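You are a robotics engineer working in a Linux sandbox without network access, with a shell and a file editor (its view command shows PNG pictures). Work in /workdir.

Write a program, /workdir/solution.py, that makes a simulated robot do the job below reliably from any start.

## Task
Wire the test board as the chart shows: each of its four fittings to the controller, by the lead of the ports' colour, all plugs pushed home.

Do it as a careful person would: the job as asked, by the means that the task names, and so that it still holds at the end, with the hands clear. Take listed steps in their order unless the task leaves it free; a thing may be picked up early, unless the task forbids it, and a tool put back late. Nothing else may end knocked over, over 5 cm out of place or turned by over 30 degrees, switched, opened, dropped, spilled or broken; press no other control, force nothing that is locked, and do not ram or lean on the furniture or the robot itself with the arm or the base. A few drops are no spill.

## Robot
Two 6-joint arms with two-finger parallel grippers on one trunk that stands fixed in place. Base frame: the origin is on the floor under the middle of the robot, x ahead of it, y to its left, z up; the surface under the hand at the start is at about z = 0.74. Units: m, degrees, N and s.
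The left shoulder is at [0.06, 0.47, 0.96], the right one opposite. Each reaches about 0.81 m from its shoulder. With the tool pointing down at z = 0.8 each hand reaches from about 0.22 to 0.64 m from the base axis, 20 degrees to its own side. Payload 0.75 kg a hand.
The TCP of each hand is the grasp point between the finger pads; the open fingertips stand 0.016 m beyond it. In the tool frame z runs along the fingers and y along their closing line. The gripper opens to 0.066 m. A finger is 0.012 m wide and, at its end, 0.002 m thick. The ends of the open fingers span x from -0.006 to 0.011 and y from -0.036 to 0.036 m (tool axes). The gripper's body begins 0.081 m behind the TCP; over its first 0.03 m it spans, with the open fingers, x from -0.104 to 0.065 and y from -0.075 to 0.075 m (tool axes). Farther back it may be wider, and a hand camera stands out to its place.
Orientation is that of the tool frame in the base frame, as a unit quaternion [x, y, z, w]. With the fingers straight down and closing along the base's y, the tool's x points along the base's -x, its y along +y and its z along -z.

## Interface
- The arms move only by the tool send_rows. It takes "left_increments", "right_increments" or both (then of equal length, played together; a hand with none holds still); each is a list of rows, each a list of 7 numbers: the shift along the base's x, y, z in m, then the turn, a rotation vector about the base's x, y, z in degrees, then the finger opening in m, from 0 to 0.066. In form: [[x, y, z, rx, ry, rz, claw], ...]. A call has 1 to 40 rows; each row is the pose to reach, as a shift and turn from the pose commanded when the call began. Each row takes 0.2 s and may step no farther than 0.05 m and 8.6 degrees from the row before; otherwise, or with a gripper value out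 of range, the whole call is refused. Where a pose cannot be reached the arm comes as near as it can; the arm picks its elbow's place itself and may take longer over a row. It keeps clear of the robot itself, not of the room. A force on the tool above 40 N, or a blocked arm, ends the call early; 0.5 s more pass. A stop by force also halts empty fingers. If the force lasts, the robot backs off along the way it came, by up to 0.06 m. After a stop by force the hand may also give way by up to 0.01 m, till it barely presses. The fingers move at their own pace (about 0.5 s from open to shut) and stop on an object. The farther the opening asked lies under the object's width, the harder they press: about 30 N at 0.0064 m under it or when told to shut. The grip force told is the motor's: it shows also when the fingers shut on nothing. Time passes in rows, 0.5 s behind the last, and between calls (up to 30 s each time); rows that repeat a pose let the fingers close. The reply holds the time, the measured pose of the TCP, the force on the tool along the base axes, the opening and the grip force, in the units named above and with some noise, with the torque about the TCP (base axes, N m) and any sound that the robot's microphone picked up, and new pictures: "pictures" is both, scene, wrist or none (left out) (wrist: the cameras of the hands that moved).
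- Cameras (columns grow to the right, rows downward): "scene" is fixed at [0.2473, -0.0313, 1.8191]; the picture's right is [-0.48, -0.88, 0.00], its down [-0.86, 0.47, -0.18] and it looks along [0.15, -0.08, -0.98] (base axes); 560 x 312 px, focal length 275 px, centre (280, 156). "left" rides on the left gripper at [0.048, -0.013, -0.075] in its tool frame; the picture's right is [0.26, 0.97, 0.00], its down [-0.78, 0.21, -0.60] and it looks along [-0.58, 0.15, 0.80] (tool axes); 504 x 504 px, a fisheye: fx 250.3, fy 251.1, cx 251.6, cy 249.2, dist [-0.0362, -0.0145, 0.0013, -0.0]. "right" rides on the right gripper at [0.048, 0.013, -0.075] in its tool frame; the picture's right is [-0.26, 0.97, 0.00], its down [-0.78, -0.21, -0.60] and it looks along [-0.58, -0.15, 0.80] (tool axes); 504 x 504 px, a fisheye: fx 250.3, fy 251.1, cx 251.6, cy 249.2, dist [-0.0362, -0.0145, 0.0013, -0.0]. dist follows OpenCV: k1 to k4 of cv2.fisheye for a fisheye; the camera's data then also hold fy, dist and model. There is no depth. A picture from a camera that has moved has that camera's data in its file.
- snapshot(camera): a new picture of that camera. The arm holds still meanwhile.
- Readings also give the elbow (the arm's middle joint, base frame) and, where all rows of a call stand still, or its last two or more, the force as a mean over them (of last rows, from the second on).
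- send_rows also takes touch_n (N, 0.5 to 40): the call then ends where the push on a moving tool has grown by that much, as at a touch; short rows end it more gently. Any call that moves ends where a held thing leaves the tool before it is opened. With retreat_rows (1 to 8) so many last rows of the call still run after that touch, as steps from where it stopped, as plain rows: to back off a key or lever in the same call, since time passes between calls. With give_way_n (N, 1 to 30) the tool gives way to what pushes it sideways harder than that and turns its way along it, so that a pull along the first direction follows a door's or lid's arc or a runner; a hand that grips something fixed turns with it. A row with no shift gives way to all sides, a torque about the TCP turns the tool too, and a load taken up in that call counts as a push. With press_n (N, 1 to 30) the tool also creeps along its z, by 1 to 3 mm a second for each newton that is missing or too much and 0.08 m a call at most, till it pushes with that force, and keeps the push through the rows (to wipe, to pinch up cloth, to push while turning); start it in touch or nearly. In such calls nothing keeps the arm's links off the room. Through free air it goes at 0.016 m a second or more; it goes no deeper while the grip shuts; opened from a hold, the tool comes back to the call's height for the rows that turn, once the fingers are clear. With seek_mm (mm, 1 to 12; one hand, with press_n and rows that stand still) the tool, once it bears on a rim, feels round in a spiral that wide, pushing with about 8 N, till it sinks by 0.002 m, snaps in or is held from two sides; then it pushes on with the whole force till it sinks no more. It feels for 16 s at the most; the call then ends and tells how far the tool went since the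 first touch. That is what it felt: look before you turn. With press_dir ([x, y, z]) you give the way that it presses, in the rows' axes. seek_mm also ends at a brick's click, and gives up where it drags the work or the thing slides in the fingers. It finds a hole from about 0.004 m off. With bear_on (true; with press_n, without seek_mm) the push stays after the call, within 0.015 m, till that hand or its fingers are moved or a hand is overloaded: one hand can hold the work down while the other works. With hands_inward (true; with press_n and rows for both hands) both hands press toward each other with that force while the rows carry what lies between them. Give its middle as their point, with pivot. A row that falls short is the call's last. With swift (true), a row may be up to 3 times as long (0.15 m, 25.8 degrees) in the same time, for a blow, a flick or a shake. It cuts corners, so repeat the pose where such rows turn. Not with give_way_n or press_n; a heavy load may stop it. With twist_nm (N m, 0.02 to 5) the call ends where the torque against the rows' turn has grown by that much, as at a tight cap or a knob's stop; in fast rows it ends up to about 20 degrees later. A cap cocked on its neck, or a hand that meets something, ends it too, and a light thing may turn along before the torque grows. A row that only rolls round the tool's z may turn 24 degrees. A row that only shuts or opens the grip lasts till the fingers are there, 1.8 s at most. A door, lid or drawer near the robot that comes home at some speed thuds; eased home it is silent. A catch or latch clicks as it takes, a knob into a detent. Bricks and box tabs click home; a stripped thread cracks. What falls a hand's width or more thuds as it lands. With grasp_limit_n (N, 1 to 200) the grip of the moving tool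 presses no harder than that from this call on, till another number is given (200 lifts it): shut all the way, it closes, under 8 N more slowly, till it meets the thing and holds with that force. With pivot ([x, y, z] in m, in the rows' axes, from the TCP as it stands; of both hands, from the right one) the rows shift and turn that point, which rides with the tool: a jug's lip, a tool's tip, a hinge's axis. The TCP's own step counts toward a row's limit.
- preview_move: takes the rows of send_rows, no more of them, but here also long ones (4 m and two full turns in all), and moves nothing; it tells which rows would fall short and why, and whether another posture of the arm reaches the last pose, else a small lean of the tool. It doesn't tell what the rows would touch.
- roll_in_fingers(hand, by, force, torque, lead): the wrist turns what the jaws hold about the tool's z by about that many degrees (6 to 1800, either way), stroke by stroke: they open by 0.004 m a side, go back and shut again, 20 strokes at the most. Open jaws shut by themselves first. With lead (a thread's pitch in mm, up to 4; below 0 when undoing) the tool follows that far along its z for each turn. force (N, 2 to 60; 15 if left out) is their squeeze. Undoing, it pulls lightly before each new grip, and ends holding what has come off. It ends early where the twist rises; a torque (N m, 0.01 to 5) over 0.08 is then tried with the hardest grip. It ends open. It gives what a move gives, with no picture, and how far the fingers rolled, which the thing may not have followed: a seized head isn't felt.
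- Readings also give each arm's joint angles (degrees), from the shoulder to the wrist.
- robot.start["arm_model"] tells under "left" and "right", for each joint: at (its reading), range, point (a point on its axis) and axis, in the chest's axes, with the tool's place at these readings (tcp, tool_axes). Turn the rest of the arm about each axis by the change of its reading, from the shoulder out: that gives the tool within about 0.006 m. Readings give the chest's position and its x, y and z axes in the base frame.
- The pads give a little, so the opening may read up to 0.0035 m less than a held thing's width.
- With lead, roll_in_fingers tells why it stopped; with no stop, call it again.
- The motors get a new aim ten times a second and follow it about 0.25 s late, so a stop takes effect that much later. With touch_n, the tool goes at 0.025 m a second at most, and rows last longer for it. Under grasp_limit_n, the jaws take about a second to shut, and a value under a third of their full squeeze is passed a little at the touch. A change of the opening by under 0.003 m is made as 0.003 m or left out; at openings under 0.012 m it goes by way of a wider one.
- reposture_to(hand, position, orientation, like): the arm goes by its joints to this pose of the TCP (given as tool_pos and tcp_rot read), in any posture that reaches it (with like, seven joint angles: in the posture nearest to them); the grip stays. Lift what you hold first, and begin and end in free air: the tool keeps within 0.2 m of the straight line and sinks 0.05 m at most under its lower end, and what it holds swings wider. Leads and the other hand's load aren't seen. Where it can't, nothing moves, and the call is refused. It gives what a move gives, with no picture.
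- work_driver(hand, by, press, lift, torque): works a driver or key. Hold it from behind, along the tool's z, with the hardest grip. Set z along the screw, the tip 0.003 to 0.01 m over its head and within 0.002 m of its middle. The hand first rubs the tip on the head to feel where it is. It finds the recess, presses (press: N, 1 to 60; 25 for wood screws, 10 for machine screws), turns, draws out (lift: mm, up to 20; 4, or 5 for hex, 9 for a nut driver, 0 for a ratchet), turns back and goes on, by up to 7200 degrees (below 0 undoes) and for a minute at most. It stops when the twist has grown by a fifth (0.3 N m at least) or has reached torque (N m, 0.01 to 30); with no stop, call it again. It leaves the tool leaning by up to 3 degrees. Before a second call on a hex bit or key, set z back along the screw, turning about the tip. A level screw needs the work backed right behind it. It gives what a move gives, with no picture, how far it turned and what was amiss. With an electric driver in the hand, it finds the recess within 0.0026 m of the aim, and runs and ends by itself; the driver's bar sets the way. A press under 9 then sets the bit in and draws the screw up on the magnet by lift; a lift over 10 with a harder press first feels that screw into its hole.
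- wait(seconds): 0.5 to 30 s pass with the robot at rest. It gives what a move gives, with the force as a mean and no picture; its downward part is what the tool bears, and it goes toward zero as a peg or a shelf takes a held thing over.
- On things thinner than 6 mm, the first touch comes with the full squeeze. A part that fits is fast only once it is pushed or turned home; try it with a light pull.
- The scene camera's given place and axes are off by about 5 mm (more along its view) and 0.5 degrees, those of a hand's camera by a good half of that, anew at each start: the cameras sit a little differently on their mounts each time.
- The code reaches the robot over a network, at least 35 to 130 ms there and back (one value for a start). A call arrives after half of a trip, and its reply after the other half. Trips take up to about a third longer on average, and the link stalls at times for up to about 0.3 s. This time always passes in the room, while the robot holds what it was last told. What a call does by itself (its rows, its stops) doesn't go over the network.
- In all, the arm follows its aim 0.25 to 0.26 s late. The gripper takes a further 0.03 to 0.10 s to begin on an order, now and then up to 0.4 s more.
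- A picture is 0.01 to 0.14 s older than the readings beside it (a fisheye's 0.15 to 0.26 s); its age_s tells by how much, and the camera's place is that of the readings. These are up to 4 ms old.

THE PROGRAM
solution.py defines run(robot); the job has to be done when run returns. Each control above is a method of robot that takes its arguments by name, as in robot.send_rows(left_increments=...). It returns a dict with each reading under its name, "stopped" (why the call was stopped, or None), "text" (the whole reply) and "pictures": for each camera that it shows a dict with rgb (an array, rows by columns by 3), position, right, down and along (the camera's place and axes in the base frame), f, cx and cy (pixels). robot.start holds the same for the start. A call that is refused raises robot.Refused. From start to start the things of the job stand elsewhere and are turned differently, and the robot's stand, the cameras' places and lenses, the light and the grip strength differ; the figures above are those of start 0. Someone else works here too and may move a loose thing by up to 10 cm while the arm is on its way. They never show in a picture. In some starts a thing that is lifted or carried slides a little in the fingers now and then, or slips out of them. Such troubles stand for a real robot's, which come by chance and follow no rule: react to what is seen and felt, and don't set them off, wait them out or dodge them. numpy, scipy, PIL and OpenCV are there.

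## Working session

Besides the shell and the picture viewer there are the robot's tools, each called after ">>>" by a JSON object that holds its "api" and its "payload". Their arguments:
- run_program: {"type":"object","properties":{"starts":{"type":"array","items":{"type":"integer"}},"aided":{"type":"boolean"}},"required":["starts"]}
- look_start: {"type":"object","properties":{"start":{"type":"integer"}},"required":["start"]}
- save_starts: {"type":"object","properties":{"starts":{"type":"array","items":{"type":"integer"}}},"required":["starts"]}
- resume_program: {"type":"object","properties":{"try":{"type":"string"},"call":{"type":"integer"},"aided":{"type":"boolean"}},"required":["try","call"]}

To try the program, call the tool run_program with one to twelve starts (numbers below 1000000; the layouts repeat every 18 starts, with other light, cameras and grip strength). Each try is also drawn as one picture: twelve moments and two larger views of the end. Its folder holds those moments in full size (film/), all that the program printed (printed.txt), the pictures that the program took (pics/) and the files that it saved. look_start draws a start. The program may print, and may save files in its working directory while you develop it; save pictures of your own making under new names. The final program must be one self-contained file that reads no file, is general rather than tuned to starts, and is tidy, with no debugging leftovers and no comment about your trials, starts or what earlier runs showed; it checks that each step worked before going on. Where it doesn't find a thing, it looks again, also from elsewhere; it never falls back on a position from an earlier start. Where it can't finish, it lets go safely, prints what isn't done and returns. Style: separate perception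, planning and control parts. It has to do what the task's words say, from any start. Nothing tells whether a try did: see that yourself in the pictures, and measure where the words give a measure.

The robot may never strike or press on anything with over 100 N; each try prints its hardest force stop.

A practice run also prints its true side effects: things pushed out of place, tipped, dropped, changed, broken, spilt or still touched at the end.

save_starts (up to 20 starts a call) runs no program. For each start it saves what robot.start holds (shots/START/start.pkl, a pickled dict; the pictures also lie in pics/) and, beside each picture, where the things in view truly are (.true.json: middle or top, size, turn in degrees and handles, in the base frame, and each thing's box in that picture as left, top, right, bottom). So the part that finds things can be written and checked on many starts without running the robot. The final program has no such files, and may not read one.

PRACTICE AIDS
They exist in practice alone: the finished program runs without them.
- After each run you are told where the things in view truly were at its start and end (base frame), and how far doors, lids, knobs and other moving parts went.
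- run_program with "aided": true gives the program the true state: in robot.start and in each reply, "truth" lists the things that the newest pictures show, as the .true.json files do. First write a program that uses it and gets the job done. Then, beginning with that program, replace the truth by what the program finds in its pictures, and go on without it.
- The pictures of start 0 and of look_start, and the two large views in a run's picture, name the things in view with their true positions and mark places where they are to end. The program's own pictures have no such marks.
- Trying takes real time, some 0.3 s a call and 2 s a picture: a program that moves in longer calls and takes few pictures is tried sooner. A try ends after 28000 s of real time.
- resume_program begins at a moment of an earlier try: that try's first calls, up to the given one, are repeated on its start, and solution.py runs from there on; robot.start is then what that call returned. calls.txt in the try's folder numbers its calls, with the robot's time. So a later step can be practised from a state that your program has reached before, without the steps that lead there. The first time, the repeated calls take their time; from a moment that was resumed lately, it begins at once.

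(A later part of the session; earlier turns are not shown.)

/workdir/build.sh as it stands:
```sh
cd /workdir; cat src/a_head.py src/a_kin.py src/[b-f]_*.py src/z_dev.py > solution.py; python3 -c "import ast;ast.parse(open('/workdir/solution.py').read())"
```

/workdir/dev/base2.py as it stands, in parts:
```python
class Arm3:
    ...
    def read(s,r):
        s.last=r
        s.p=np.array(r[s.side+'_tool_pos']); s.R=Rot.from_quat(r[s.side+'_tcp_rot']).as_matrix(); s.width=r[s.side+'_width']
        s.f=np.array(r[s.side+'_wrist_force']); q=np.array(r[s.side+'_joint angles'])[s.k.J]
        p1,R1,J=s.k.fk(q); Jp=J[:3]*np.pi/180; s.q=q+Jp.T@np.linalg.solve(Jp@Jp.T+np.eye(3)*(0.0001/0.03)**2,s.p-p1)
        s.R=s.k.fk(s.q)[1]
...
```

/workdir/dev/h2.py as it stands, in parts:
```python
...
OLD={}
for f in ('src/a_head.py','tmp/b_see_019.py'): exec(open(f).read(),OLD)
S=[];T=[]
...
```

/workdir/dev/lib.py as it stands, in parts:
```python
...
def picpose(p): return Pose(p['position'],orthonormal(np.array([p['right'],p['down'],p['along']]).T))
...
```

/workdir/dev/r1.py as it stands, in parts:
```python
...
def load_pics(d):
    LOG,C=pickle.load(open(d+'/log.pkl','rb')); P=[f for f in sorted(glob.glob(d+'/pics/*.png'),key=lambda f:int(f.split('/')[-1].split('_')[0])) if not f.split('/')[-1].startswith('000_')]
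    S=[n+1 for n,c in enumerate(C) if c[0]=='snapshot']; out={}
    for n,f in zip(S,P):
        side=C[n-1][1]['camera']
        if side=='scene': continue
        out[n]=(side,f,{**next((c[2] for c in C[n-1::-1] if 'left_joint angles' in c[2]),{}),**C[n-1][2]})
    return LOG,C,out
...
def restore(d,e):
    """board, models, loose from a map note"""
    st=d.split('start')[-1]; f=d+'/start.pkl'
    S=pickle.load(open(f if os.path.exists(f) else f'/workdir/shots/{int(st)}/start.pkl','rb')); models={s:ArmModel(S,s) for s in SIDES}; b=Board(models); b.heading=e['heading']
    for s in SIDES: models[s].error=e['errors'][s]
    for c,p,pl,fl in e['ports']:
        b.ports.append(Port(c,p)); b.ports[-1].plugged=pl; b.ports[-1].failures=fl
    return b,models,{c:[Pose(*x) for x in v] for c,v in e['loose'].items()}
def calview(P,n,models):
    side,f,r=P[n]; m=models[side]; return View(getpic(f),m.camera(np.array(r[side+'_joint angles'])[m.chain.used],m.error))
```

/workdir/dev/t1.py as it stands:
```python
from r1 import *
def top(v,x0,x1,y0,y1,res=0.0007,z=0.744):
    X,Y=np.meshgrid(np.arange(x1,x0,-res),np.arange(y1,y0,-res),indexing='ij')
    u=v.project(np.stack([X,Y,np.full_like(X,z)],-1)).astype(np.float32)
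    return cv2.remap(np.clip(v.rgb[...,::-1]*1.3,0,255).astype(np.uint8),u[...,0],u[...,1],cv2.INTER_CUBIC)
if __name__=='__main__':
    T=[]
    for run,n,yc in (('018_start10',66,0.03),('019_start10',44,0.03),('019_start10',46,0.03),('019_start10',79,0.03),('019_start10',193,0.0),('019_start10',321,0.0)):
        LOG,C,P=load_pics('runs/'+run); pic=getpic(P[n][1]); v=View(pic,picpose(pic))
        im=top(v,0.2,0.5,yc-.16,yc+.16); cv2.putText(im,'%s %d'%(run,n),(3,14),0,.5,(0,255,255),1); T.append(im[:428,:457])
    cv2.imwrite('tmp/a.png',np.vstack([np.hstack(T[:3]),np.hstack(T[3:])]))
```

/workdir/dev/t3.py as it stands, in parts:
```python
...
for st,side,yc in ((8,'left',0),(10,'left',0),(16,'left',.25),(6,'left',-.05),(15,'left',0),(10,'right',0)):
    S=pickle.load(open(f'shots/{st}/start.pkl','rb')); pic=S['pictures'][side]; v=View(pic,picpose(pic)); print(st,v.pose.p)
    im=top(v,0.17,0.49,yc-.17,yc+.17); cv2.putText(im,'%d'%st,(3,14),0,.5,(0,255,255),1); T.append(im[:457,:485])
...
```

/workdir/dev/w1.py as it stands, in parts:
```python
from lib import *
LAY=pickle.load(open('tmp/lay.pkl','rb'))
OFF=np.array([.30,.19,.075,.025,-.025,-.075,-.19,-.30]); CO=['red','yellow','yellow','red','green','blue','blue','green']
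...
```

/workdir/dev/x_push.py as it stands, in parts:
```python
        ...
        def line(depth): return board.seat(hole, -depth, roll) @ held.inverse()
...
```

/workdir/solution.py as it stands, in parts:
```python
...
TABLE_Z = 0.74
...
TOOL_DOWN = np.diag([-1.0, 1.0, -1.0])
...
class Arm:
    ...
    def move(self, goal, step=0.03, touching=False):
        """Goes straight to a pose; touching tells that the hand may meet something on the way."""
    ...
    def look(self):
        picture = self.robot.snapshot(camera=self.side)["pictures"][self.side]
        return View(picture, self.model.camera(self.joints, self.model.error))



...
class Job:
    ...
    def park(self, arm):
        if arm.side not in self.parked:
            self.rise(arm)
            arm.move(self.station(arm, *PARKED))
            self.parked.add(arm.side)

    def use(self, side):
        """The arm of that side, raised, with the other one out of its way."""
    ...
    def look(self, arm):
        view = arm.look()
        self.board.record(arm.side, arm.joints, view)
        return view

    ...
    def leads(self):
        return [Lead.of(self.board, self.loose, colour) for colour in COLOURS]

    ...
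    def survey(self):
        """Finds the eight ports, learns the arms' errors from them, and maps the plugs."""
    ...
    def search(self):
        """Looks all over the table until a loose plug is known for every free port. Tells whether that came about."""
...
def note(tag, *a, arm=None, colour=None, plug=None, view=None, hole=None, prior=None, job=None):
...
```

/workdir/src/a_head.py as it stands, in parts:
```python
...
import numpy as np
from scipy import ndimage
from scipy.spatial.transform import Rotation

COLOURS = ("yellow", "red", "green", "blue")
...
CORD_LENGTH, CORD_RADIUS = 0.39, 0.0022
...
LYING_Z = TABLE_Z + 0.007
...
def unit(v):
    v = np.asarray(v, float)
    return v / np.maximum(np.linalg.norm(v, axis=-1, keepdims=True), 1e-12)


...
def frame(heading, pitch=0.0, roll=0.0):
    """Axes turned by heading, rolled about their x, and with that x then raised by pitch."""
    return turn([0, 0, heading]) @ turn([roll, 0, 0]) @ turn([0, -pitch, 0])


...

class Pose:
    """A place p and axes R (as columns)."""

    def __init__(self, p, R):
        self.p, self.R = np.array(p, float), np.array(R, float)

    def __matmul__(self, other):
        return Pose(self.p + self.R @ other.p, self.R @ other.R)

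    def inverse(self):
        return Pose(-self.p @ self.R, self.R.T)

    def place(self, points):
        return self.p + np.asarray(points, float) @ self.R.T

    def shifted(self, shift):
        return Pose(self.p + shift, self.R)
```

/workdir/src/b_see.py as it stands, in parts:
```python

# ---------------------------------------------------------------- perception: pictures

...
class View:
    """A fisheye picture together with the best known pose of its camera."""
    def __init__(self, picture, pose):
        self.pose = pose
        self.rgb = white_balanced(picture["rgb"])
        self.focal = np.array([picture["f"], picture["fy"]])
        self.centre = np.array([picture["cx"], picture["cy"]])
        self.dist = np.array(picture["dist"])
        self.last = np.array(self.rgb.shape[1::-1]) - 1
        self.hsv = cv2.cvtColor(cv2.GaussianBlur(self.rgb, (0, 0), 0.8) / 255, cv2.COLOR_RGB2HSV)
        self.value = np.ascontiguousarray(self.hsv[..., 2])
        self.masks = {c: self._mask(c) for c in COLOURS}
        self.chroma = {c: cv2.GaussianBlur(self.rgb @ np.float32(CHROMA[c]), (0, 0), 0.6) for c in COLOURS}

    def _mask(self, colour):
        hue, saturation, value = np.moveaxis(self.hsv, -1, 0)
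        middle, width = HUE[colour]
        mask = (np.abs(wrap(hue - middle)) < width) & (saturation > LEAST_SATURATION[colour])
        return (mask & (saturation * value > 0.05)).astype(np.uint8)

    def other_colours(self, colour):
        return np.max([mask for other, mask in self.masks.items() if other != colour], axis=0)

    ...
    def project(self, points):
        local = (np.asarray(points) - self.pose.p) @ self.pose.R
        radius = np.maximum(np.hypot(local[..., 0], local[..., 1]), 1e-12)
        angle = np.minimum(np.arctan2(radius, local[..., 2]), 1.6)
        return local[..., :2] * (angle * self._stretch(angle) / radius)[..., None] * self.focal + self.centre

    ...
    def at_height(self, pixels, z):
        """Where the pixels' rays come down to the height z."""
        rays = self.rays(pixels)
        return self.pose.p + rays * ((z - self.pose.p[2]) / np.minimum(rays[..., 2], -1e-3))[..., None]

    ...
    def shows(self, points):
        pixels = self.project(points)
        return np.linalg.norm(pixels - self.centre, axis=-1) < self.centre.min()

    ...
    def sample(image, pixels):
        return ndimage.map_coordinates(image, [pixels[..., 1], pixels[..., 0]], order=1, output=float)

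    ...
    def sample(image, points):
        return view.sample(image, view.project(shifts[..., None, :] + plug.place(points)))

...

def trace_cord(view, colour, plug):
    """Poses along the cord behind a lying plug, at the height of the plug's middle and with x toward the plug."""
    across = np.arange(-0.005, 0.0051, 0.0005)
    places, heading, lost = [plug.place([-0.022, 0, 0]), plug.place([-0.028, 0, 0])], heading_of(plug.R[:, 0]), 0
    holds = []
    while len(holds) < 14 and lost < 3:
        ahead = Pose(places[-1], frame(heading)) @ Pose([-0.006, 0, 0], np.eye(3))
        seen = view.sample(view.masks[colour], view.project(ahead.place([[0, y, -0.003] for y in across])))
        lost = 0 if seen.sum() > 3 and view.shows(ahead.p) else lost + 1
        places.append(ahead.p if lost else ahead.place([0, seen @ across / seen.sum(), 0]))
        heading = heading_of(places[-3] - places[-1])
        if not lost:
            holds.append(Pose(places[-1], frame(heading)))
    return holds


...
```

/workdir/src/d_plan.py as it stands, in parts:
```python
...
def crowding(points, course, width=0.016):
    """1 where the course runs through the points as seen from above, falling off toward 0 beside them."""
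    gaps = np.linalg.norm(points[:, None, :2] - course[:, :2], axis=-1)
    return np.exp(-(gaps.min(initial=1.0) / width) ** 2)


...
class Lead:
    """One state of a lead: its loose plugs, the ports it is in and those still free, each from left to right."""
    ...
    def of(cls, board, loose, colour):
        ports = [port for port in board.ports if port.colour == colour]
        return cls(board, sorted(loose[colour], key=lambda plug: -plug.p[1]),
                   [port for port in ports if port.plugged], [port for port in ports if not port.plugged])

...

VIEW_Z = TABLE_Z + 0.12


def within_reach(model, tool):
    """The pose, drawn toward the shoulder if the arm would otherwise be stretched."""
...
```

View /workdir/tmp/a.png

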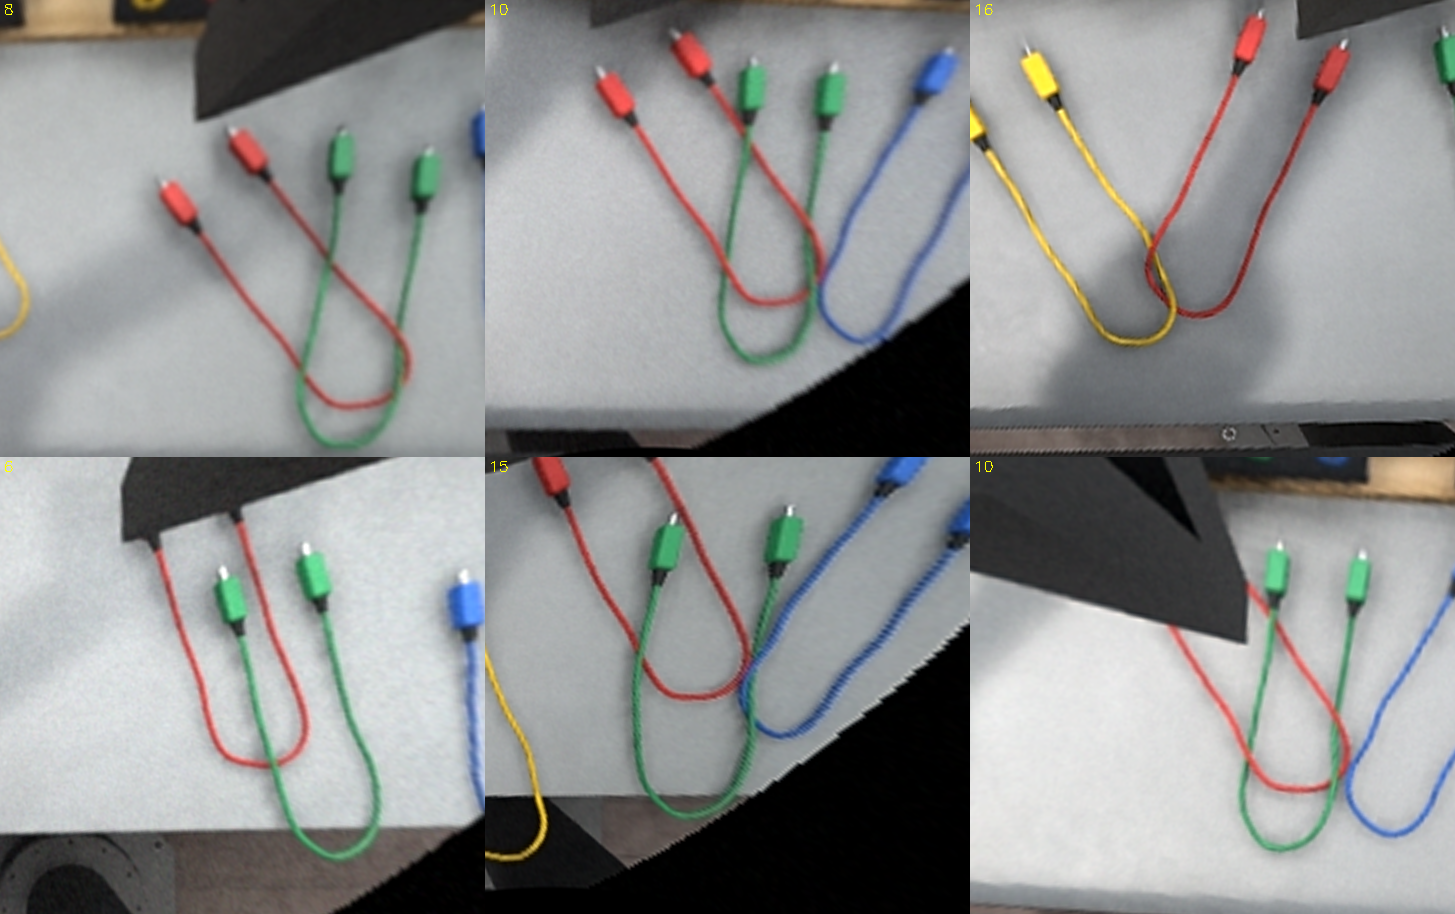

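```bash
cd /workdir; python3 - <<'E'
s=open('src/a_head.py').read()
s=s.replace("from scipy import ndimage\n","from scipy import ndimage, sparse\nfrom scipy.sparse import csgraph\n")
s=s.replace('''class Pose:''','''def crossings(one, other):
    """Where two lines of points cross, seen from above: the places along each, counted in points, and the signs."""

    def cross(u, v):
        return u[..., 0] * v[..., 1] - u[..., 1] * v[..., 0]

    steps, other_steps, apart = np.diff(one, axis=0)[:, None], np.diff(other, axis=0), other[:-1] - one[:-1, None]
    area = cross(steps, other_steps) + 1e-15
    t, u = cross(apart, other_steps) / area, cross(apart, steps) / area
    i, j = np.nonzero((t >= 0) & (t < 1) & (u >= 0) & (u < 1))
    return i + t[i, j], j + u[i, j], np.sign(area[i, j]).astype(int)


class Pose:''')
open('src/a_head.py','w').write(s)
s=open('src/b_see.py').read()
s=s.replace('''def trace_cord(view''','''
# ---------------------------------------------------------------- perception: cords

CELL = 0.002


def cheapest_way(costs, first, last):
    """The cells along the way through a grid that has the least sum of costs."""
    index = np.arange(costs.size).reshape(costs.shape)
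    pairs = [(index[:, :-1], index[:, 1:], 1), (index[:-1], index[1:], 1),
             (index[:-1, :-1], index[1:, 1:], 1.41), (index[:-1, 1:], index[1:, :-1], 1.41)]
    begins, ends, lengths = (np.concatenate([np.broadcast_to(pair[k], pair[0].shape).ravel() for pair in pairs])
                             for k in range(3))
    graph = sparse.csr_matrix((lengths * (costs.flat[begins] + costs.flat[ends]), (begins, ends)), (costs.size,) * 2)
    before = csgraph.dijkstra(graph, directed=False, indices=index[tuple(last)], return_predecessors=True)[1]
    way = [index[tuple(first)]]
    while before[way[-1]] >= 0:
        way.append(before[way[-1]])
    return np.column_stack(np.unravel_index(way, costs.shape))


def trace_lead(view, colour, ends):
    """Points along a lead from one plug to the other, as if it lay flat on the table. None: it is not seen."""
    noses, tails = (view.at_height(view.project([end.place([x, 0, 0]) for end in ends]), LYING_Z) for x in (0, -0.03))
    corner = tails.min(0) - [0.24, 0.2, 0]
    size = ((tails.max(0) + [0.1, 0.2, 0] - corner) / CELL).astype(int)[:2]
    grid = corner + CELL * np.dstack([*np.indices(size), np.zeros(size)])
    own, hidden = (view.sample(mask, view.project(grid)) for mask in (view.masks[colour], view.other_colours(colour)))
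    own = ndimage.gaussian_filter(own, 0.6)
    costs = np.where(view.shows(grid), 1 / np.maximum(np.maximum(own, 0.12 * hidden), 0.03), 4)
    cells = tuple(cheapest_way(costs, *np.round((tails - corner) / CELL).astype(int)[:, :2]).T)
    if np.sum(own[cells] > 0.2) * CELL < 0.5 * CORD_LENGTH:
        return None
    cord = ndimage.gaussian_filter1d(grid[cells], 2, axis=0, mode="nearest")
    return np.vstack([noses[0], cord[::3], noses[1]])


def lies_over(view, colour, other_colour, line, place):
    """Whether the cord along a line of points is the upper one where it crosses another at that place."""
    steps = np.clip(place + np.array([-0.15, 0, 0.15]), 0, len(line) - 1)
    points = np.column_stack([np.interp(steps, np.arange(len(line)), values) for values in line.T])
    colours = view.rgb - view.rgb.mean(-1, keepdims=True)
    seen = np.array([view.sample(channel, view.project(points)).mean() for channel in np.moveaxis(colours, -1, 0)])
    pure = np.array([np.median(colours[view.masks[c] > 0], axis=0) for c in (colour, other_colour)])
    shares = np.linalg.lstsq(pure.T, seen, rcond=None)[0]
    return shares[0] > shares[1]


def trace_cord(view''')
open('src/b_see.py','w').write(s)
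E
cat > dev/t4.py <<'E'
from t1 import *
LAY=pickle.load(open('tmp/lay.pkl','rb')); T=[]
for st,side,yc in ((8,'left',0),(10,'left',0),(16,'left',.25),(6,'left',-.05),(15,'left',0),(8,'right',0)):
    S=pickle.load(open(f'shots/{st}/start.pkl','rb')); pic=S['pictures'][side]; v=View(pic,picpose(pic))
    im=top(v,0.17,0.49,yc-.17,yc+.17); cv2.putText(im,'%d'%st,(3,14),0,.5,(0,255,255),1)
    px=lambda p:np.int32(np.c_[(yc+.17-p[:,1])/.0007,(0.49-p[:,0])/.0007]); R={}; t0=time.time()
    for c in COLOURS:
        E=[Pose(t['centre'],frame(t['yaw']+90)) for t in LAY[st][2] if t['name'].startswith(c)]; E.sort(key=lambda e:-e.p[1])
        if len(E)==2:
            r=trace_lead(v,c,E)
            if r is not None: R[c]=r; cv2.polylines(im,[px(r)],False,(255,255,255),1)
    out=[]
    for c,k in itertools.combinations(R,2):
        I,J,Sg=crossings(R[c],R[k])
        if len(I): out.append('%s/%s '%(c,k)+' '.join('%s%+d'%((c[0],s) if lies_over(v,c,k,R[c],i) else (k[0],-s)) for i,s in zip(I,Sg)))
    print(st,list(R),out,round(time.time()-t0,1)); T.append(im[:457,:485])
cv2.imwrite('tmp/a.png',np.vstack([np.hstack(T[i:i+3]) for i in range(0,len(T),3)]))
E
python3 dev/t4.py
```

```text
8 [] [] 0.4
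10 ['yellow', 'red'] [] 0.4
16 ['yellow', 'red', 'green'] ['yellow/red y-1 r-1'] 0.4
6 ['yellow', 'red', 'green'] ['red/green g+1'] 0.4
15 ['yellow'] [] 0.4
8 ['blue'] [] 0.4
```

View /workdir/tmp/a.png

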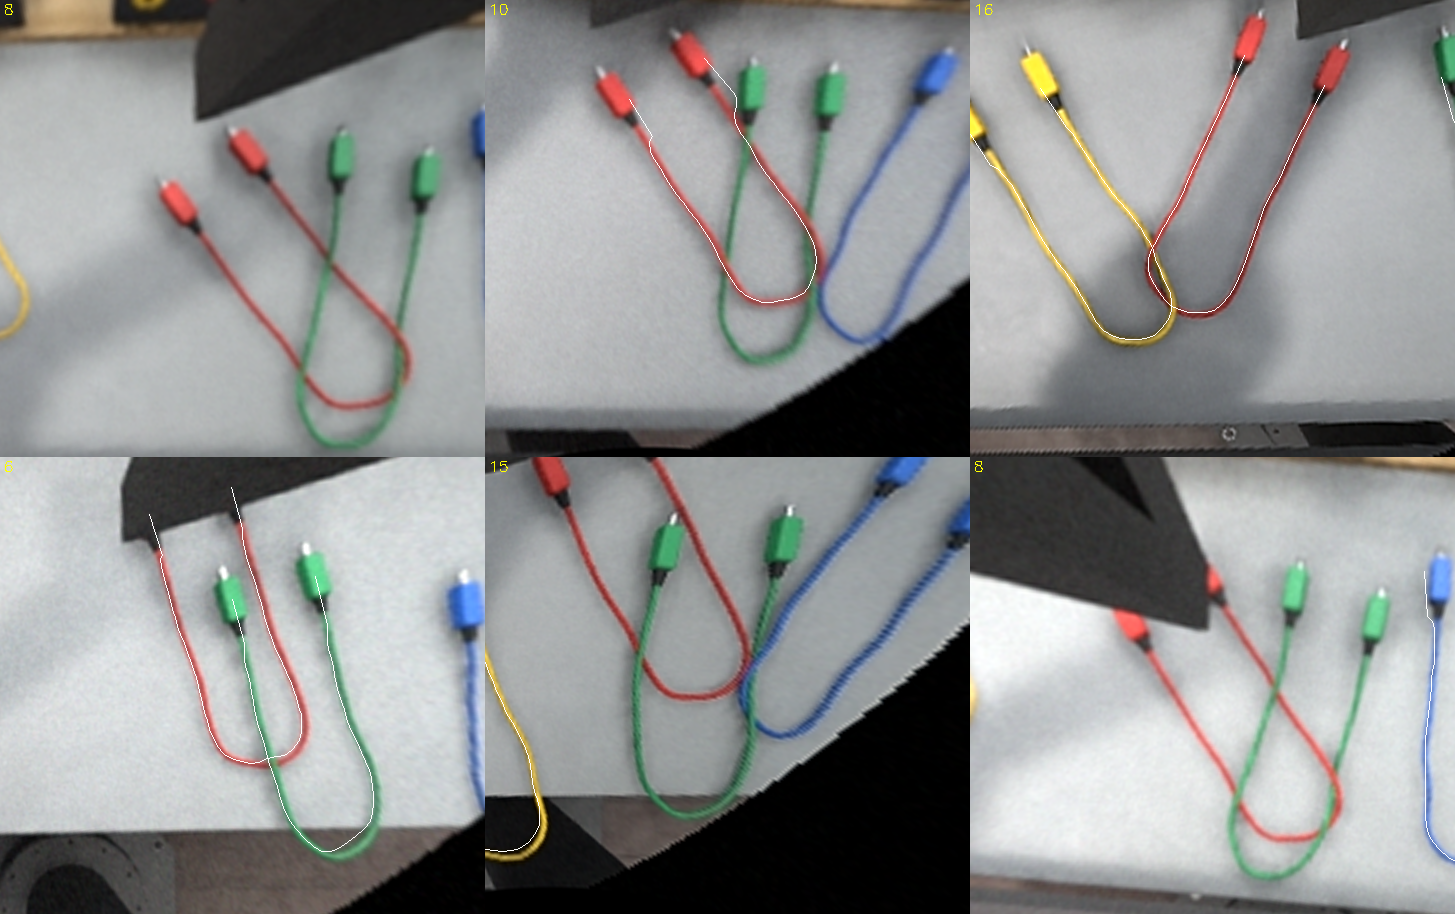

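```bash
cd /workdir; python3 - <<'E'
s=open('src/d_plan.py').read()
s+='''

def overview(model, points):
    """The pose from which a hand's camera has all the points in sight."""
    middle = (points.min(0) + points.max(0)) / 2
    return within_reach(model, Pose([middle[0] + 0.02, middle[1], OVERVIEW_Z], TOOL_DOWN))
'''
s=s.replace("VIEW_Z = TABLE_Z + 0.12\n","VIEW_Z, OVERVIEW_Z = TABLE_Z + 0.12, TABLE_Z + 0.23\n")
open('src/d_plan.py','w').write(s)
E
sh build.sh; cat >> solution.py <<'E'

def _run(robot):
    job = Job(robot); job.survey(); job.search(); note("map", job=job)
    for one, other in itertools.combinations(job.leads(), 2):
        if crowding(one.course, other.course, 0.05) > 0.4:
            points = np.vstack([one.course, other.course])
            arm = job.use('left' if points[:, 1].mean() > 0 else 'right')
            arm.opening = 0.01
            arm.move(overview(arm.model, points)); job.look(arm)
            note("OVER", one.free[0].colour, other.free[0].colour)
    for arm in job.arms.values(): job.park(arm)
E
```

```text
(no output)
```

>>> {"api": "run_program", "payload": {"starts": [8,10,15,16,26,28,33,34], "aided": true}}

```text
start 8: the program ran to its end; ended at 50 s after 28 calls; force stops 0; side effects: none; picture: runs/022_start8/film.png
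truly, at the start (base frame, m): red lead middle [0.292, -0.03, 0.744]; red plug middle [0.366, 0.063, 0.747], turned -55.0 degrees; red plug middle [0.402, 0.014, 0.747], turned -54.0 degrees; yellow lead middle [0.342, 0.233, 0.743]; yellow plug middle [0.413, 0.329, 0.747], turned -51.0 degrees; yellow plug middle [0.45, 0.282, 0.747], turned -51.0 degrees; blue lead middle [0.296, -0.182, 0.743]; blue plug middle [0.412, -0.208, 0.747], turned -88.0 degrees; blue plug middle [0.41, -0.148, 0.747], turned -88.0 degrees; green lead middle [0.275, -0.058, 0.746]; green plug middle [0.381, -0.105, 0.747], turned -98.0 degrees; green plug middle [0.395, -0.049, 0.747], turned -95.0 degrees
truly, at the end (base frame, m): red lead middle [0.292, -0.03, 0.744]; red plug middle [0.366, 0.063, 0.747], turned -55.0 degrees; red plug middle [0.402, 0.014, 0.747], turned -54.0 degrees; yellow lead middle [0.342, 0.233, 0.743]; yellow plug middle [0.413, 0.329, 0.747], turned -51.0 degrees; yellow plug middle [0.45, 0.282, 0.747], turned -51.0 degrees; blue lead middle [0.296, -0.182, 0.743]; blue plug middle [0.412, -0.208, 0.747], turned -88.0 degrees; blue plug middle [0.41, -0.148, 0.747], turned -88.0 degrees; green lead middle [0.275, -0.058, 0.746]; green plug middle [0.381, -0.105, 0.747], turned -98.0 degrees; green plug middle [0.395, -0.049, 0.747], turned -95.0 degrees; brown box lid flap middle [0.375, 0.583, 0.741], turned to 0.0 degrees (shut 90.0, open 0.0); brown box lid middle [0.375, 0.684, 0.741], turned to 0.0 degrees (shut 90.0, open 0.0)
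truly, parts that move: brown box lid flap turns from 90 (shut) to 0 (open) degrees: 0 at the start, 0 to 0 on the way, 0 at the end; brown box lid turns from 90 (shut) to 0 (open) degrees: 0 at the start, 0 to 0 on the way, 0 at the end; brown box right lid wing turns from 90 (shut) to 0 (open) degrees: 0 at the start, 0 to 0 on the way, 0 at the end; brown box left lid wing turns from 90 (shut) to 0 (open) degrees: 0 at the start, 0 to 0 on the way, 0 at the end

start 10: the program ran to its end; ended at 50 s after 30 calls; force stops 0; side effects: none; picture: runs/022_start10/film.png
truly, at the start (base frame, m): red lead middle [0.342, -0.026, 0.745]; red plug middle [0.42, 0.069, 0.747], turned -53.0 degrees; red plug middle [0.449, 0.016, 0.747], turned -52.0 degrees; yellow lead middle [0.283, 0.259, 0.743]; yellow plug middle [0.399, 0.284, 0.747], turned -93.0 degrees; yellow plug middle [0.397, 0.224, 0.747], turned -93.0 degrees; blue lead middle [0.325, -0.139, 0.743]; blue plug middle [0.414, -0.217, 0.747], turned -118.0 degrees; blue plug middle [0.442, -0.164, 0.747], turned -118.0 degrees; green lead middle [0.311, -0.049, 0.744]; green plug middle [0.424, -0.086, 0.747], turned -96.0 degrees; green plug middle [0.427, -0.028, 0.747], turned -92.0 degrees; wiring chart middle [0.755, 0.072, 0.873], turned -92.0 degrees
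truly, at the end (base frame, m): red lead middle [0.342, -0.026, 0.745]; red plug middle [0.42, 0.069, 0.747], turned -53.0 degrees; red plug middle [0.449, 0.016, 0.747], turned -52.0 degrees; yellow lead middle [0.283, 0.259, 0.743]; yellow plug middle [0.399, 0.284, 0.747], turned -93.0 degrees; yellow plug middle [0.397, 0.224, 0.747], turned -93.0 degrees; blue lead middle [0.325, -0.139, 0.743]; blue plug middle [0.414, -0.217, 0.747], turned -118.0 degrees; blue plug middle [0.442, -0.164, 0.747], turned -118.0 degrees; green lead middle [0.311, -0.049, 0.744]; green plug middle [0.424, -0.086, 0.747], turned -96.0 degrees; green plug middle [0.427, -0.028, 0.747], turned -92.0 degrees; brown box lid flap middle [0.375, 0.583, 0.741], turned to 0.0 degrees (shut 90.0, open 0.0); brown box right lid wing middle [0.264, 0.681, 0.741], turned to 0.0 degrees (shut 90.0, open 0.0); brown box lid middle [0.375, 0.684, 0.741], turned to 0.0 degrees (shut 90.0, open 0.0); brown box left lid wing middle [0.486, 0.681, 0.741], turned to 0.0 degrees (shut 90.0, open 0.0)
truly, parts that move: brown box lid flap turns from 90 (shut) to 0 (open) degrees: 0 at the start, 0 to 0 on the way, 0 at the end; brown box lid turns from 90 (shut) to 0 (open) degrees: 0 at the start, 0 to 0 on the way, 0 at the end; brown box right lid wing turns from 90 (shut) to 0 (open) degrees: 0 at the start, 0 to 0 on the way, 0 at the end; brown box left lid wing turns from 90 (shut) to 0 (open) degrees: 0 at the start, 0 to 0 on the way, 0 at the end

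start 15: the program ran to its end; ended at 63 s after 32 calls; force stops 0; side effects: none; picture: runs/022_start15/film.png
truly, at the start (base frame, m): red lead middle [0.372, 0.054, 0.743]; red plug middle [0.456, 0.138, 0.747], turned -65.0 degrees; red plug middle [0.485, 0.084, 0.747], turned -55.0 degrees; yellow lead middle [0.261, 0.185, 0.743]; yellow plug middle [0.356, 0.256, 0.747], turned -68.0 degrees; yellow plug middle [0.379, 0.201, 0.747], turned -68.0 degrees; blue lead middle [0.347, -0.057, 0.744]; blue plug middle [0.424, -0.149, 0.747], turned -123.0 degrees; blue plug middle [0.458, -0.098, 0.747], turned -125.0 degrees; green lead middle [0.294, 0.032, 0.745]; green plug middle [0.409, -0.02, 0.747], turned -99.0 degrees; green plug middle [0.404, 0.06, 0.747], turned -102.0 degrees
truly, at the end (base frame, m): red lead middle [0.372, 0.054, 0.743]; red plug middle [0.456, 0.138, 0.747], turned -65.0 degrees; red plug middle [0.485, 0.084, 0.747], turned -55.0 degrees; yellow lead middle [0.261, 0.185, 0.743]; yellow plug middle [0.356, 0.256, 0.747], turned -68.0 degrees; yellow plug middle [0.379, 0.201, 0.747], turned -68.0 degrees; blue lead middle [0.347, -0.057, 0.744]; blue plug middle [0.424, -0.149, 0.747], turned -123.0 degrees; blue plug middle [0.458, -0.098, 0.747], turned -125.0 degrees; green lead middle [0.294, 0.032, 0.745]; green plug middle [0.409, -0.02, 0.747], turned -99.0 degrees; green plug middle [0.404, 0.06, 0.747], turned -102.0 degrees; brown box lid flap middle [0.425, 0.633, 0.741], turned to 0.0 degrees (shut 90.0, open 0.0); brown box right lid wing middle [0.314, 0.731, 0.741], turned to 0.0 degrees (shut 90.0, open 0.0); brown box lid middle [0.425, 0.734, 0.741], turned to 0.0 degrees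 (shut 90.0, open 0.0)
truly, parts that move: brown box lid flap turns from 90 (shut) to 0 (open) degrees: 0 at the start, 0 to 0 on the way, 0 at the end; brown box right lid wing turns from 90 (shut) to 0 (open) degrees: 0 at the start, 0 to 0 on the way, 0 at the end; brown box lid turns from 90 (shut) to 0 (open) degrees: 0 at the start, 0 to 0 on the way, 0 at the end; brown box left lid wing turns from 90 (shut) to 0 (open) degrees: 0 at the start, 0 to 0 on the way, 0 at the end

start 16: the program ran to its end; ended at 55 s after 30 calls; force stops 0; side effects: none; picture: runs/022_start16/film.png
truly, at the start (base frame, m): red lead middle [0.336, 0.248, 0.744]; red plug middle [0.451, 0.228, 0.747], turned -112.0 degrees; red plug middle [0.43, 0.172, 0.747], turned -116.0 degrees; yellow lead middle [0.315, 0.338, 0.744]; yellow plug middle [0.4, 0.423, 0.747], turned -58.0 degrees; yellow plug middle [0.428, 0.371, 0.747], turned -62.0 degrees; blue lead middle [0.329, -0.098, 0.743]; blue plug middle [0.409, -0.186, 0.747], turned -123.0 degrees; blue plug middle [0.442, -0.136, 0.747], turned -123.0 degrees; green lead middle [0.33, 0.036, 0.743]; green plug middle [0.448, 0.031, 0.747], turned -78.0 degrees; green plug middle [0.436, 0.09, 0.747], turned -78.0 degrees; wiring chart middle [0.722, 0.183, 0.873], turned -87.0 degrees
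truly, at the end (base frame, m): red lead middle [0.336, 0.248, 0.744]; red plug middle [0.451, 0.228, 0.747], turned -112.0 degrees; red plug middle [0.43, 0.172, 0.747], turned -116.0 degrees; yellow lead middle [0.315, 0.338, 0.744]; yellow plug middle [0.4, 0.423, 0.747], turned -58.0 degrees; yellow plug middle [0.428, 0.371, 0.747], turned -62.0 degrees; blue lead middle [0.329, -0.098, 0.743]; blue plug middle [0.409, -0.186, 0.747], turned -123.0 degrees; blue plug middle [0.442, -0.136, 0.747], turned -123.0 degrees; green lead middle [0.33, 0.036, 0.743]; green plug middle [0.448, 0.031, 0.747], turned -78.0 degrees; green plug middle [0.436, 0.09, 0.747], turned -78.0 degrees; brown box lid flap middle [0.375, 0.683, 0.741], turned to 0.0 degrees (shut 90.0, open 0.0); brown box right lid wing middle [0.264, 0.781, 0.741], turned to 0.0 degrees (shut 90.0, open 0.0); brown box lid middle [0.375, 0.784, 0.741], turned to 0.0 degrees (shut 90.0, open 0.0)
truly, parts that move: brown box lid flap turns from 90 (shut) to 0 (open) degrees: 0 at the start, 0 to 0 on the way, 0 at the end; brown box right lid wing turns from 90 (shut) to 0 (open) degrees: 0 at the start, 0 to 0 on the way, 0 at the end; brown box lid turns from 90 (shut) to 0 (open) degrees: 0 at the start, 0 to 0 on the way, 0 at the end

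start 26: the program ran to its end; ended at 49 s after 28 calls; force stops 0; side effects: none; picture: runs/022_start26/film.png
truly, at the start (base frame, m): red lead middle [0.292, -0.03, 0.744]; red plug middle [0.366, 0.063, 0.747], turned -55.0 degrees; red plug middle [0.402, 0.014, 0.747], turned -54.0 degrees; yellow lead middle [0.342, 0.233, 0.743]; yellow plug middle [0.413, 0.329, 0.747], turned -51.0 degrees; yellow plug middle [0.45, 0.282, 0.747], turned -51.0 degrees; blue lead middle [0.296, -0.182, 0.743]; blue plug middle [0.412, -0.208, 0.747], turned -88.0 degrees; blue plug middle [0.41, -0.148, 0.747], turned -88.0 degrees; green lead middle [0.275, -0.058, 0.746]; green plug middle [0.381, -0.105, 0.747], turned -98.0 degrees; green plug middle [0.395, -0.049, 0.747], turned -95.0 degrees
truly, at the end (base frame, m): red lead middle [0.292, -0.03, 0.744]; red plug middle [0.366, 0.063, 0.747], turned -55.0 degrees; red plug middle [0.402, 0.014, 0.747], turned -54.0 degrees; yellow lead middle [0.342, 0.233, 0.743]; yellow plug middle [0.413, 0.329, 0.747], turned -51.0 degrees; yellow plug middle [0.45, 0.282, 0.747], turned -51.0 degrees; blue lead middle [0.296, -0.182, 0.743]; blue plug middle [0.412, -0.208, 0.747], turned -88.0 degrees; blue plug middle [0.41, -0.148, 0.747], turned -88.0 degrees; green lead middle [0.275, -0.058, 0.746]; green plug middle [0.381, -0.105, 0.747], turned -98.0 degrees; green plug middle [0.395, -0.049, 0.747], turned -95.0 degrees; brown box lid flap middle [0.375, 0.583, 0.741], turned to 0.0 degrees (shut 90.0, open 0.0); brown box right lid wing middle [0.264, 0.681, 0.741], turned to 0.0 degrees (shut 90.0, open 0.0); brown box lid middle [0.375, 0.684, 0.741], turned to 0.0 degrees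 (shut 90.0, open 0.0); brown box left lid wing middle [0.486, 0.681, 0.741], turned to 0.0 degrees (shut 90.0, open 0.0)
truly, parts that move: brown box lid flap turns from 90 (shut) to 0 (open) degrees: 0 at the start, 0 to 0 on the way, 0 at the end; brown box lid turns from 90 (shut) to 0 (open) degrees: 0 at the start, 0 to 0 on the way, 0 at the end; brown box right lid wing turns from 90 (shut) to 0 (open) degrees: 0 at the start, 0 to 0 on the way, 0 at the end; brown box left lid wing turns from 90 (shut) to 0 (open) degrees: 0 at the start, 0 to 0 on the way, 0 at the end

start 28: the program ran to its end; ended at 50 s after 30 calls; force stops 0; side effects: none; picture: runs/022_start28/film.png
truly, at the start (base frame, m): red lead middle [0.342, -0.026, 0.745]; red plug middle [0.42, 0.069, 0.747], turned -53.0 degrees; red plug middle [0.449, 0.016, 0.747], turned -52.0 degrees; yellow lead middle [0.283, 0.259, 0.743]; yellow plug middle [0.399, 0.284, 0.747], turned -93.0 degrees; yellow plug middle [0.397, 0.224, 0.747], turned -93.0 degrees; blue lead middle [0.325, -0.139, 0.743]; blue plug middle [0.414, -0.217, 0.747], turned -118.0 degrees; blue plug middle [0.442, -0.164, 0.747], turned -118.0 degrees; green lead middle [0.311, -0.049, 0.744]; green plug middle [0.424, -0.086, 0.747], turned -96.0 degrees; green plug middle [0.427, -0.028, 0.747], turned -92.0 degrees
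truly, at the end (base frame, m): red lead middle [0.342, -0.026, 0.745]; red plug middle [0.42, 0.069, 0.747], turned -53.0 degrees; red plug middle [0.449, 0.016, 0.747], turned -52.0 degrees; yellow lead middle [0.283, 0.259, 0.743]; yellow plug middle [0.399, 0.284, 0.747], turned -93.0 degrees; yellow plug middle [0.397, 0.224, 0.747], turned -93.0 degrees; blue lead middle [0.325, -0.139, 0.743]; blue plug middle [0.414, -0.217, 0.747], turned -118.0 degrees; blue plug middle [0.442, -0.164, 0.747], turned -118.0 degrees; green lead middle [0.311, -0.049, 0.744]; green plug middle [0.424, -0.086, 0.747], turned -96.0 degrees; green plug middle [0.427, -0.028, 0.747], turned -92.0 degrees; brown box lid flap middle [0.375, 0.583, 0.741], turned to 0.0 degrees (shut 90.0, open 0.0); brown box right lid wing middle [0.264, 0.681, 0.741], turned to 0.0 degrees (shut 90.0, open 0.0); brown box lid middle [0.375, 0.684, 0.741], turned to 0.0 degrees (shut 90.0, open 0.0); brown box left lid wing middle [0.486, 0.681, 0.741], turned to 0.0 degrees (shut 90.0, open 0.0)
truly, parts that move: brown box lid flap turns from 90 (shut) to 0 (open) degrees: 0 at the start, 0 to 0 on the way, 0 at the end; brown box lid turns from 90 (shut) to 0 (open) degrees: 0 at the start, 0 to 0 on the way, 0 at the end; brown box right lid wing turns from 90 (shut) to 0 (open) degrees: 0 at the start, 0 to 0 on the way, 0 at the end; brown box left lid wing turns from 90 (shut) to 0 (open) degrees: 0 at the start, 0 to 0 on the way, 0 at the end

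start 33: the program ran to its end; ended at 65 s after 32 calls; force stops 0; side effects: none; picture: runs/022_start33/film.png
truly, at the start (base frame, m): red lead middle [0.371, 0.054, 0.743]; red plug middle [0.456, 0.139, 0.747], turned -65.0 degrees; red plug middle [0.485, 0.084, 0.747], turned -55.0 degrees; yellow lead middle [0.261, 0.185, 0.743]; yellow plug middle [0.356, 0.256, 0.747], turned -68.0 degrees; yellow plug middle [0.379, 0.201, 0.747], turned -68.0 degrees; blue lead middle [0.347, -0.057, 0.744]; blue plug middle [0.424, -0.149, 0.747], turned -123.0 degrees; blue plug middle [0.458, -0.097, 0.747], turned -125.0 degrees; green lead middle [0.293, 0.032, 0.745]; green plug middle [0.409, -0.02, 0.747], turned -99.0 degrees; green plug middle [0.404, 0.06, 0.747], turned -102.0 degrees
truly, at the end (base frame, m): red lead middle [0.371, 0.054, 0.743]; red plug middle [0.456, 0.139, 0.747], turned -65.0 degrees; red plug middle [0.485, 0.084, 0.747], turned -55.0 degrees; yellow lead middle [0.261, 0.185, 0.743]; yellow plug middle [0.356, 0.256, 0.747], turned -68.0 degrees; yellow plug middle [0.379, 0.201, 0.747], turned -68.0 degrees; blue lead middle [0.347, -0.057, 0.744]; blue plug middle [0.424, -0.149, 0.747], turned -123.0 degrees; blue plug middle [0.458, -0.097, 0.747], turned -125.0 degrees; green lead middle [0.293, 0.032, 0.745]; green plug middle [0.409, -0.02, 0.747], turned -99.0 degrees; green plug middle [0.404, 0.06, 0.747], turned -102.0 degrees; brown box lid flap middle [0.425, 0.633, 0.741], turned to 0.0 degrees (shut 90.0, open 0.0); brown box right lid wing middle [0.314, 0.731, 0.741], turned to 0.0 degrees (shut 90.0, open 0.0); brown box lid middle [0.425, 0.735, 0.741], turned to 0.0 degrees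 (shut 90.0, open 0.0)
truly, parts that move: brown box lid flap turns from 90 (shut) to 0 (open) degrees: 0 at the start, 0 to 0 on the way, 0 at the end; brown box right lid wing turns from 90 (shut) to 0 (open) degrees: 0 at the start, 0 to 0 on the way, 0 at the end; brown box lid turns from 90 (shut) to 0 (open) degrees: 0 at the start, 0 to 0 on the way, 0 at the end; brown box left lid wing turns from 90 (shut) to 0 (open) degrees: 0 at the start, 0 to 0 on the way, 0 at the end

start 34: the program ran to its end; ended at 56 s after 30 calls; force stops 0; side effects: none; picture: runs/022_start34/film.png
truly, at the start (base frame, m): red lead middle [0.336, 0.248, 0.744]; red plug middle [0.451, 0.228, 0.747], turned -112.0 degrees; red plug middle [0.43, 0.172, 0.747], turned -116.0 degrees; yellow lead middle [0.315, 0.338, 0.744]; yellow plug middle [0.4, 0.423, 0.747], turned -58.0 degrees; yellow plug middle [0.428, 0.371, 0.747], turned -62.0 degrees; blue lead middle [0.329, -0.098, 0.743]; blue plug middle [0.409, -0.186, 0.747], turned -123.0 degrees; blue plug middle [0.442, -0.136, 0.747], turned -123.0 degrees; green lead middle [0.33, 0.036, 0.743]; green plug middle [0.448, 0.031, 0.747], turned -78.0 degrees; green plug middle [0.436, 0.09, 0.747], turned -78.0 degrees; wiring chart middle [0.722, 0.183, 0.873], turned -87.0 degrees; brown box lid flap middle [0.375, 0.683, 0.741], turned to 0.0 degrees (shut 90.0, open 0.0)
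truly, at the end (base frame, m): red lead middle [0.336, 0.248, 0.744]; red plug middle [0.451, 0.228, 0.747], turned -112.0 degrees; red plug middle [0.43, 0.172, 0.747], turned -116.0 degrees; yellow lead middle [0.315, 0.338, 0.744]; yellow plug middle [0.4, 0.423, 0.747], turned -58.0 degrees; yellow plug middle [0.428, 0.371, 0.747], turned -62.0 degrees; blue lead middle [0.329, -0.098, 0.743]; blue plug middle [0.409, -0.186, 0.747], turned -123.0 degrees; blue plug middle [0.442, -0.136, 0.747], turned -123.0 degrees; green lead middle [0.33, 0.036, 0.743]; green plug middle [0.448, 0.031, 0.747], turned -78.0 degrees; green plug middle [0.436, 0.09, 0.747], turned -78.0 degrees; brown box lid flap middle [0.375, 0.683, 0.741], turned to 0.0 degrees (shut 90.0, open 0.0); brown box right lid wing middle [0.264, 0.781, 0.741], turned to 0.0 degrees (shut 90.0, open 0.0); brown box lid middle [0.375, 0.784, 0.741], turned to 0.0 degrees (shut 90.0, open 0.0)
truly, parts that move: brown box lid flap turns from 90 (shut) to 0 (open) degrees: 0 at the start, 0 to 0 on the way, 0 at the end; brown box lid turns from 90 (shut) to 0 (open) degrees: 0 at the start, 0 to 0 on the way, 0 at the end; brown box right lid wing turns from 90 (shut) to 0 (open) degrees: 0 at the start, 0 to 0 on the way, 0 at the end
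```

```bash
cd /workdir; python3 - <<'E'
s=open('src/b_see.py').read()
a=s.index("    own, hidden = (view.sample(mask"); b=s.index("    cord = ndimage.gaussian_filter1d(grid")
s=s[:a]+'''    pixels = view.project(grid)
    tints = np.dstack([view.sample(view.tints[..., k], pixels) for k in range(3)])
    pure = view.pure_tint(colour)
    own = np.clip(tints @ pure / (pure @ pure), 0, 1) * (unit(tints) @ unit(pure) > 0.8)
    hidden = ndimage.maximum_filter(view.sample(view.other_colours(colour), pixels), 3)
    costs = np.where(view.shows(grid), 1 / (own ** 2 + 0.05 * hidden + 0.004), 8)
    cells = tuple(cheapest_way(costs, *np.round((tails - corner) / CELL).astype(int)[:, :2]).T)
    if np.sum(own[cells] > 0.2) * CELL < 0.5 * CORD_LENGTH:
        return None
'''+s[b:]
a=s.index("    colours = view.rgb - view.rgb.mean"); b=s.index("    shares = np.linalg.lstsq")
s=s[:a]+'''    seen = [view.sample(view.tints[..., k], view.project(points)).mean() for k in range(3)]
    pure = np.array([view.pure_tint(colour), view.pure_tint(other_colour)])
'''+s[b:]
s=s.replace('''    def other_colours(self, colour):''','''    def pure_tint(self, colour):
        """How things of a colour differ from grey in this picture."""
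        return np.median(self.tints[self.masks[colour] > 0], axis=0) if self.masks[colour].any() else np.ones(3)

    def other_colours(self, colour):''')
s=s.replace('''        self.masks = {c: self._mask(c) for c in COLOURS}
''','''        self.masks = {c: self._mask(c) for c in COLOURS}
        self.tints = self.rgb - self.rgb.mean(-1, keepdims=True)
''')
open('src/b_see.py','w').write(s)
E
cat > dev/t5.py <<'E'
from t1 import *
T=[]
for d in sorted(glob.glob('runs/022*'),key=lambda d:int(d.split('start')[1])):
    LOG,C,P=load_pics(d); b,models,loose=restore(d,[e for e in LOG if e['tag']=='map'][0])
    for e in LOG:
        if e['tag']!='OVER': continue
        v=calview(P,e['n'],models); cs=e['a']; R={}; L={c:Lead.of(b,loose,c) for c in cs}; yc=np.mean([l.course[:,1].mean() for l in L.values()])
        im=top(v,0.15,0.53,yc-.19,yc+.19,0.001); px=lambda p:np.int32(np.c_[(yc+.19-p[:,1])/.001,(0.53-p[:,0])/.001]); cv2.putText(im,d[-7:],(3,14),0,.5,(0,255,255),1)
        for c in cs:
            r=trace_lead(v,c,L[c].ends)
            if r is not None: R[c]=r; cv2.polylines(im,[px(r)],False,(255,255,255),1)
        out=''
        if len(R)==2:
            c,k=cs; I,J,Sg=crossings(R[c],R[k]); out=' '.join('%s%+d'%((c[0],s) if lies_over(v,c,k,R[c],i) else (k[0],-s)) for i,s in zip(I,Sg))
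        print(d,cs,list(R)==list(cs),round(crowding(L[cs[0]].course,L[cs[1]].course,.05),2),out)
        if out or len(R)<2: T.append(im[:380,:380])
T=T[:12]
while len(T)%4: T.append(T[0]*0)
cv2.imwrite('tmp/a.png',np.vstack([np.hstack(T[i:i+4]) for i in range(0,len(T),4)]))
E
python3 dev/t5.py
```

```text
runs/022_start8 ('red', 'green') True 1.0 g+1 g-1 r-1 g-1
runs/022_start8 ('green', 'blue') True 0.54 
runs/022_start10 ('red', 'green') True 1.0 r-1 g-1 r-1 g-1
runs/022_start10 ('red', 'blue') True 1.0 
runs/022_start10 ('green', 'blue') True 0.87 
runs/022_start15 ('red', 'green') True 1.0 g+1
runs/022_start15 ('red', 'blue') True 0.97 
runs/022_start15 ('green', 'blue') True 0.98 g-1 b-1
runs/022_start16 ('yellow', 'red') True 1.0 y-1 r-1
runs/022_start16 ('green', 'blue') True 0.53 
runs/022_start26 ('red', 'green') True 1.0 g+1 g-1 r-1 g-1
runs/022_start26 ('green', 'blue') True 0.54 
runs/022_start28 ('red', 'green') True 1.0 r-1 g-1 r-1 g-1
runs/022_start28 ('red', 'blue') True 1.0 
runs/022_start28 ('green', 'blue') True 0.86 
runs/022_start33 ('red', 'green') True 1.0 g+1
runs/022_start33 ('red', 'blue') True 0.98 
runs/022_start33 ('green', 'blue') True 0.99 g-1 b-1
runs/022_start34 ('yellow', 'red') True 1.0 y-1 r-1
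runs/022_start34 ('green', 'blue') True 0.57 
```

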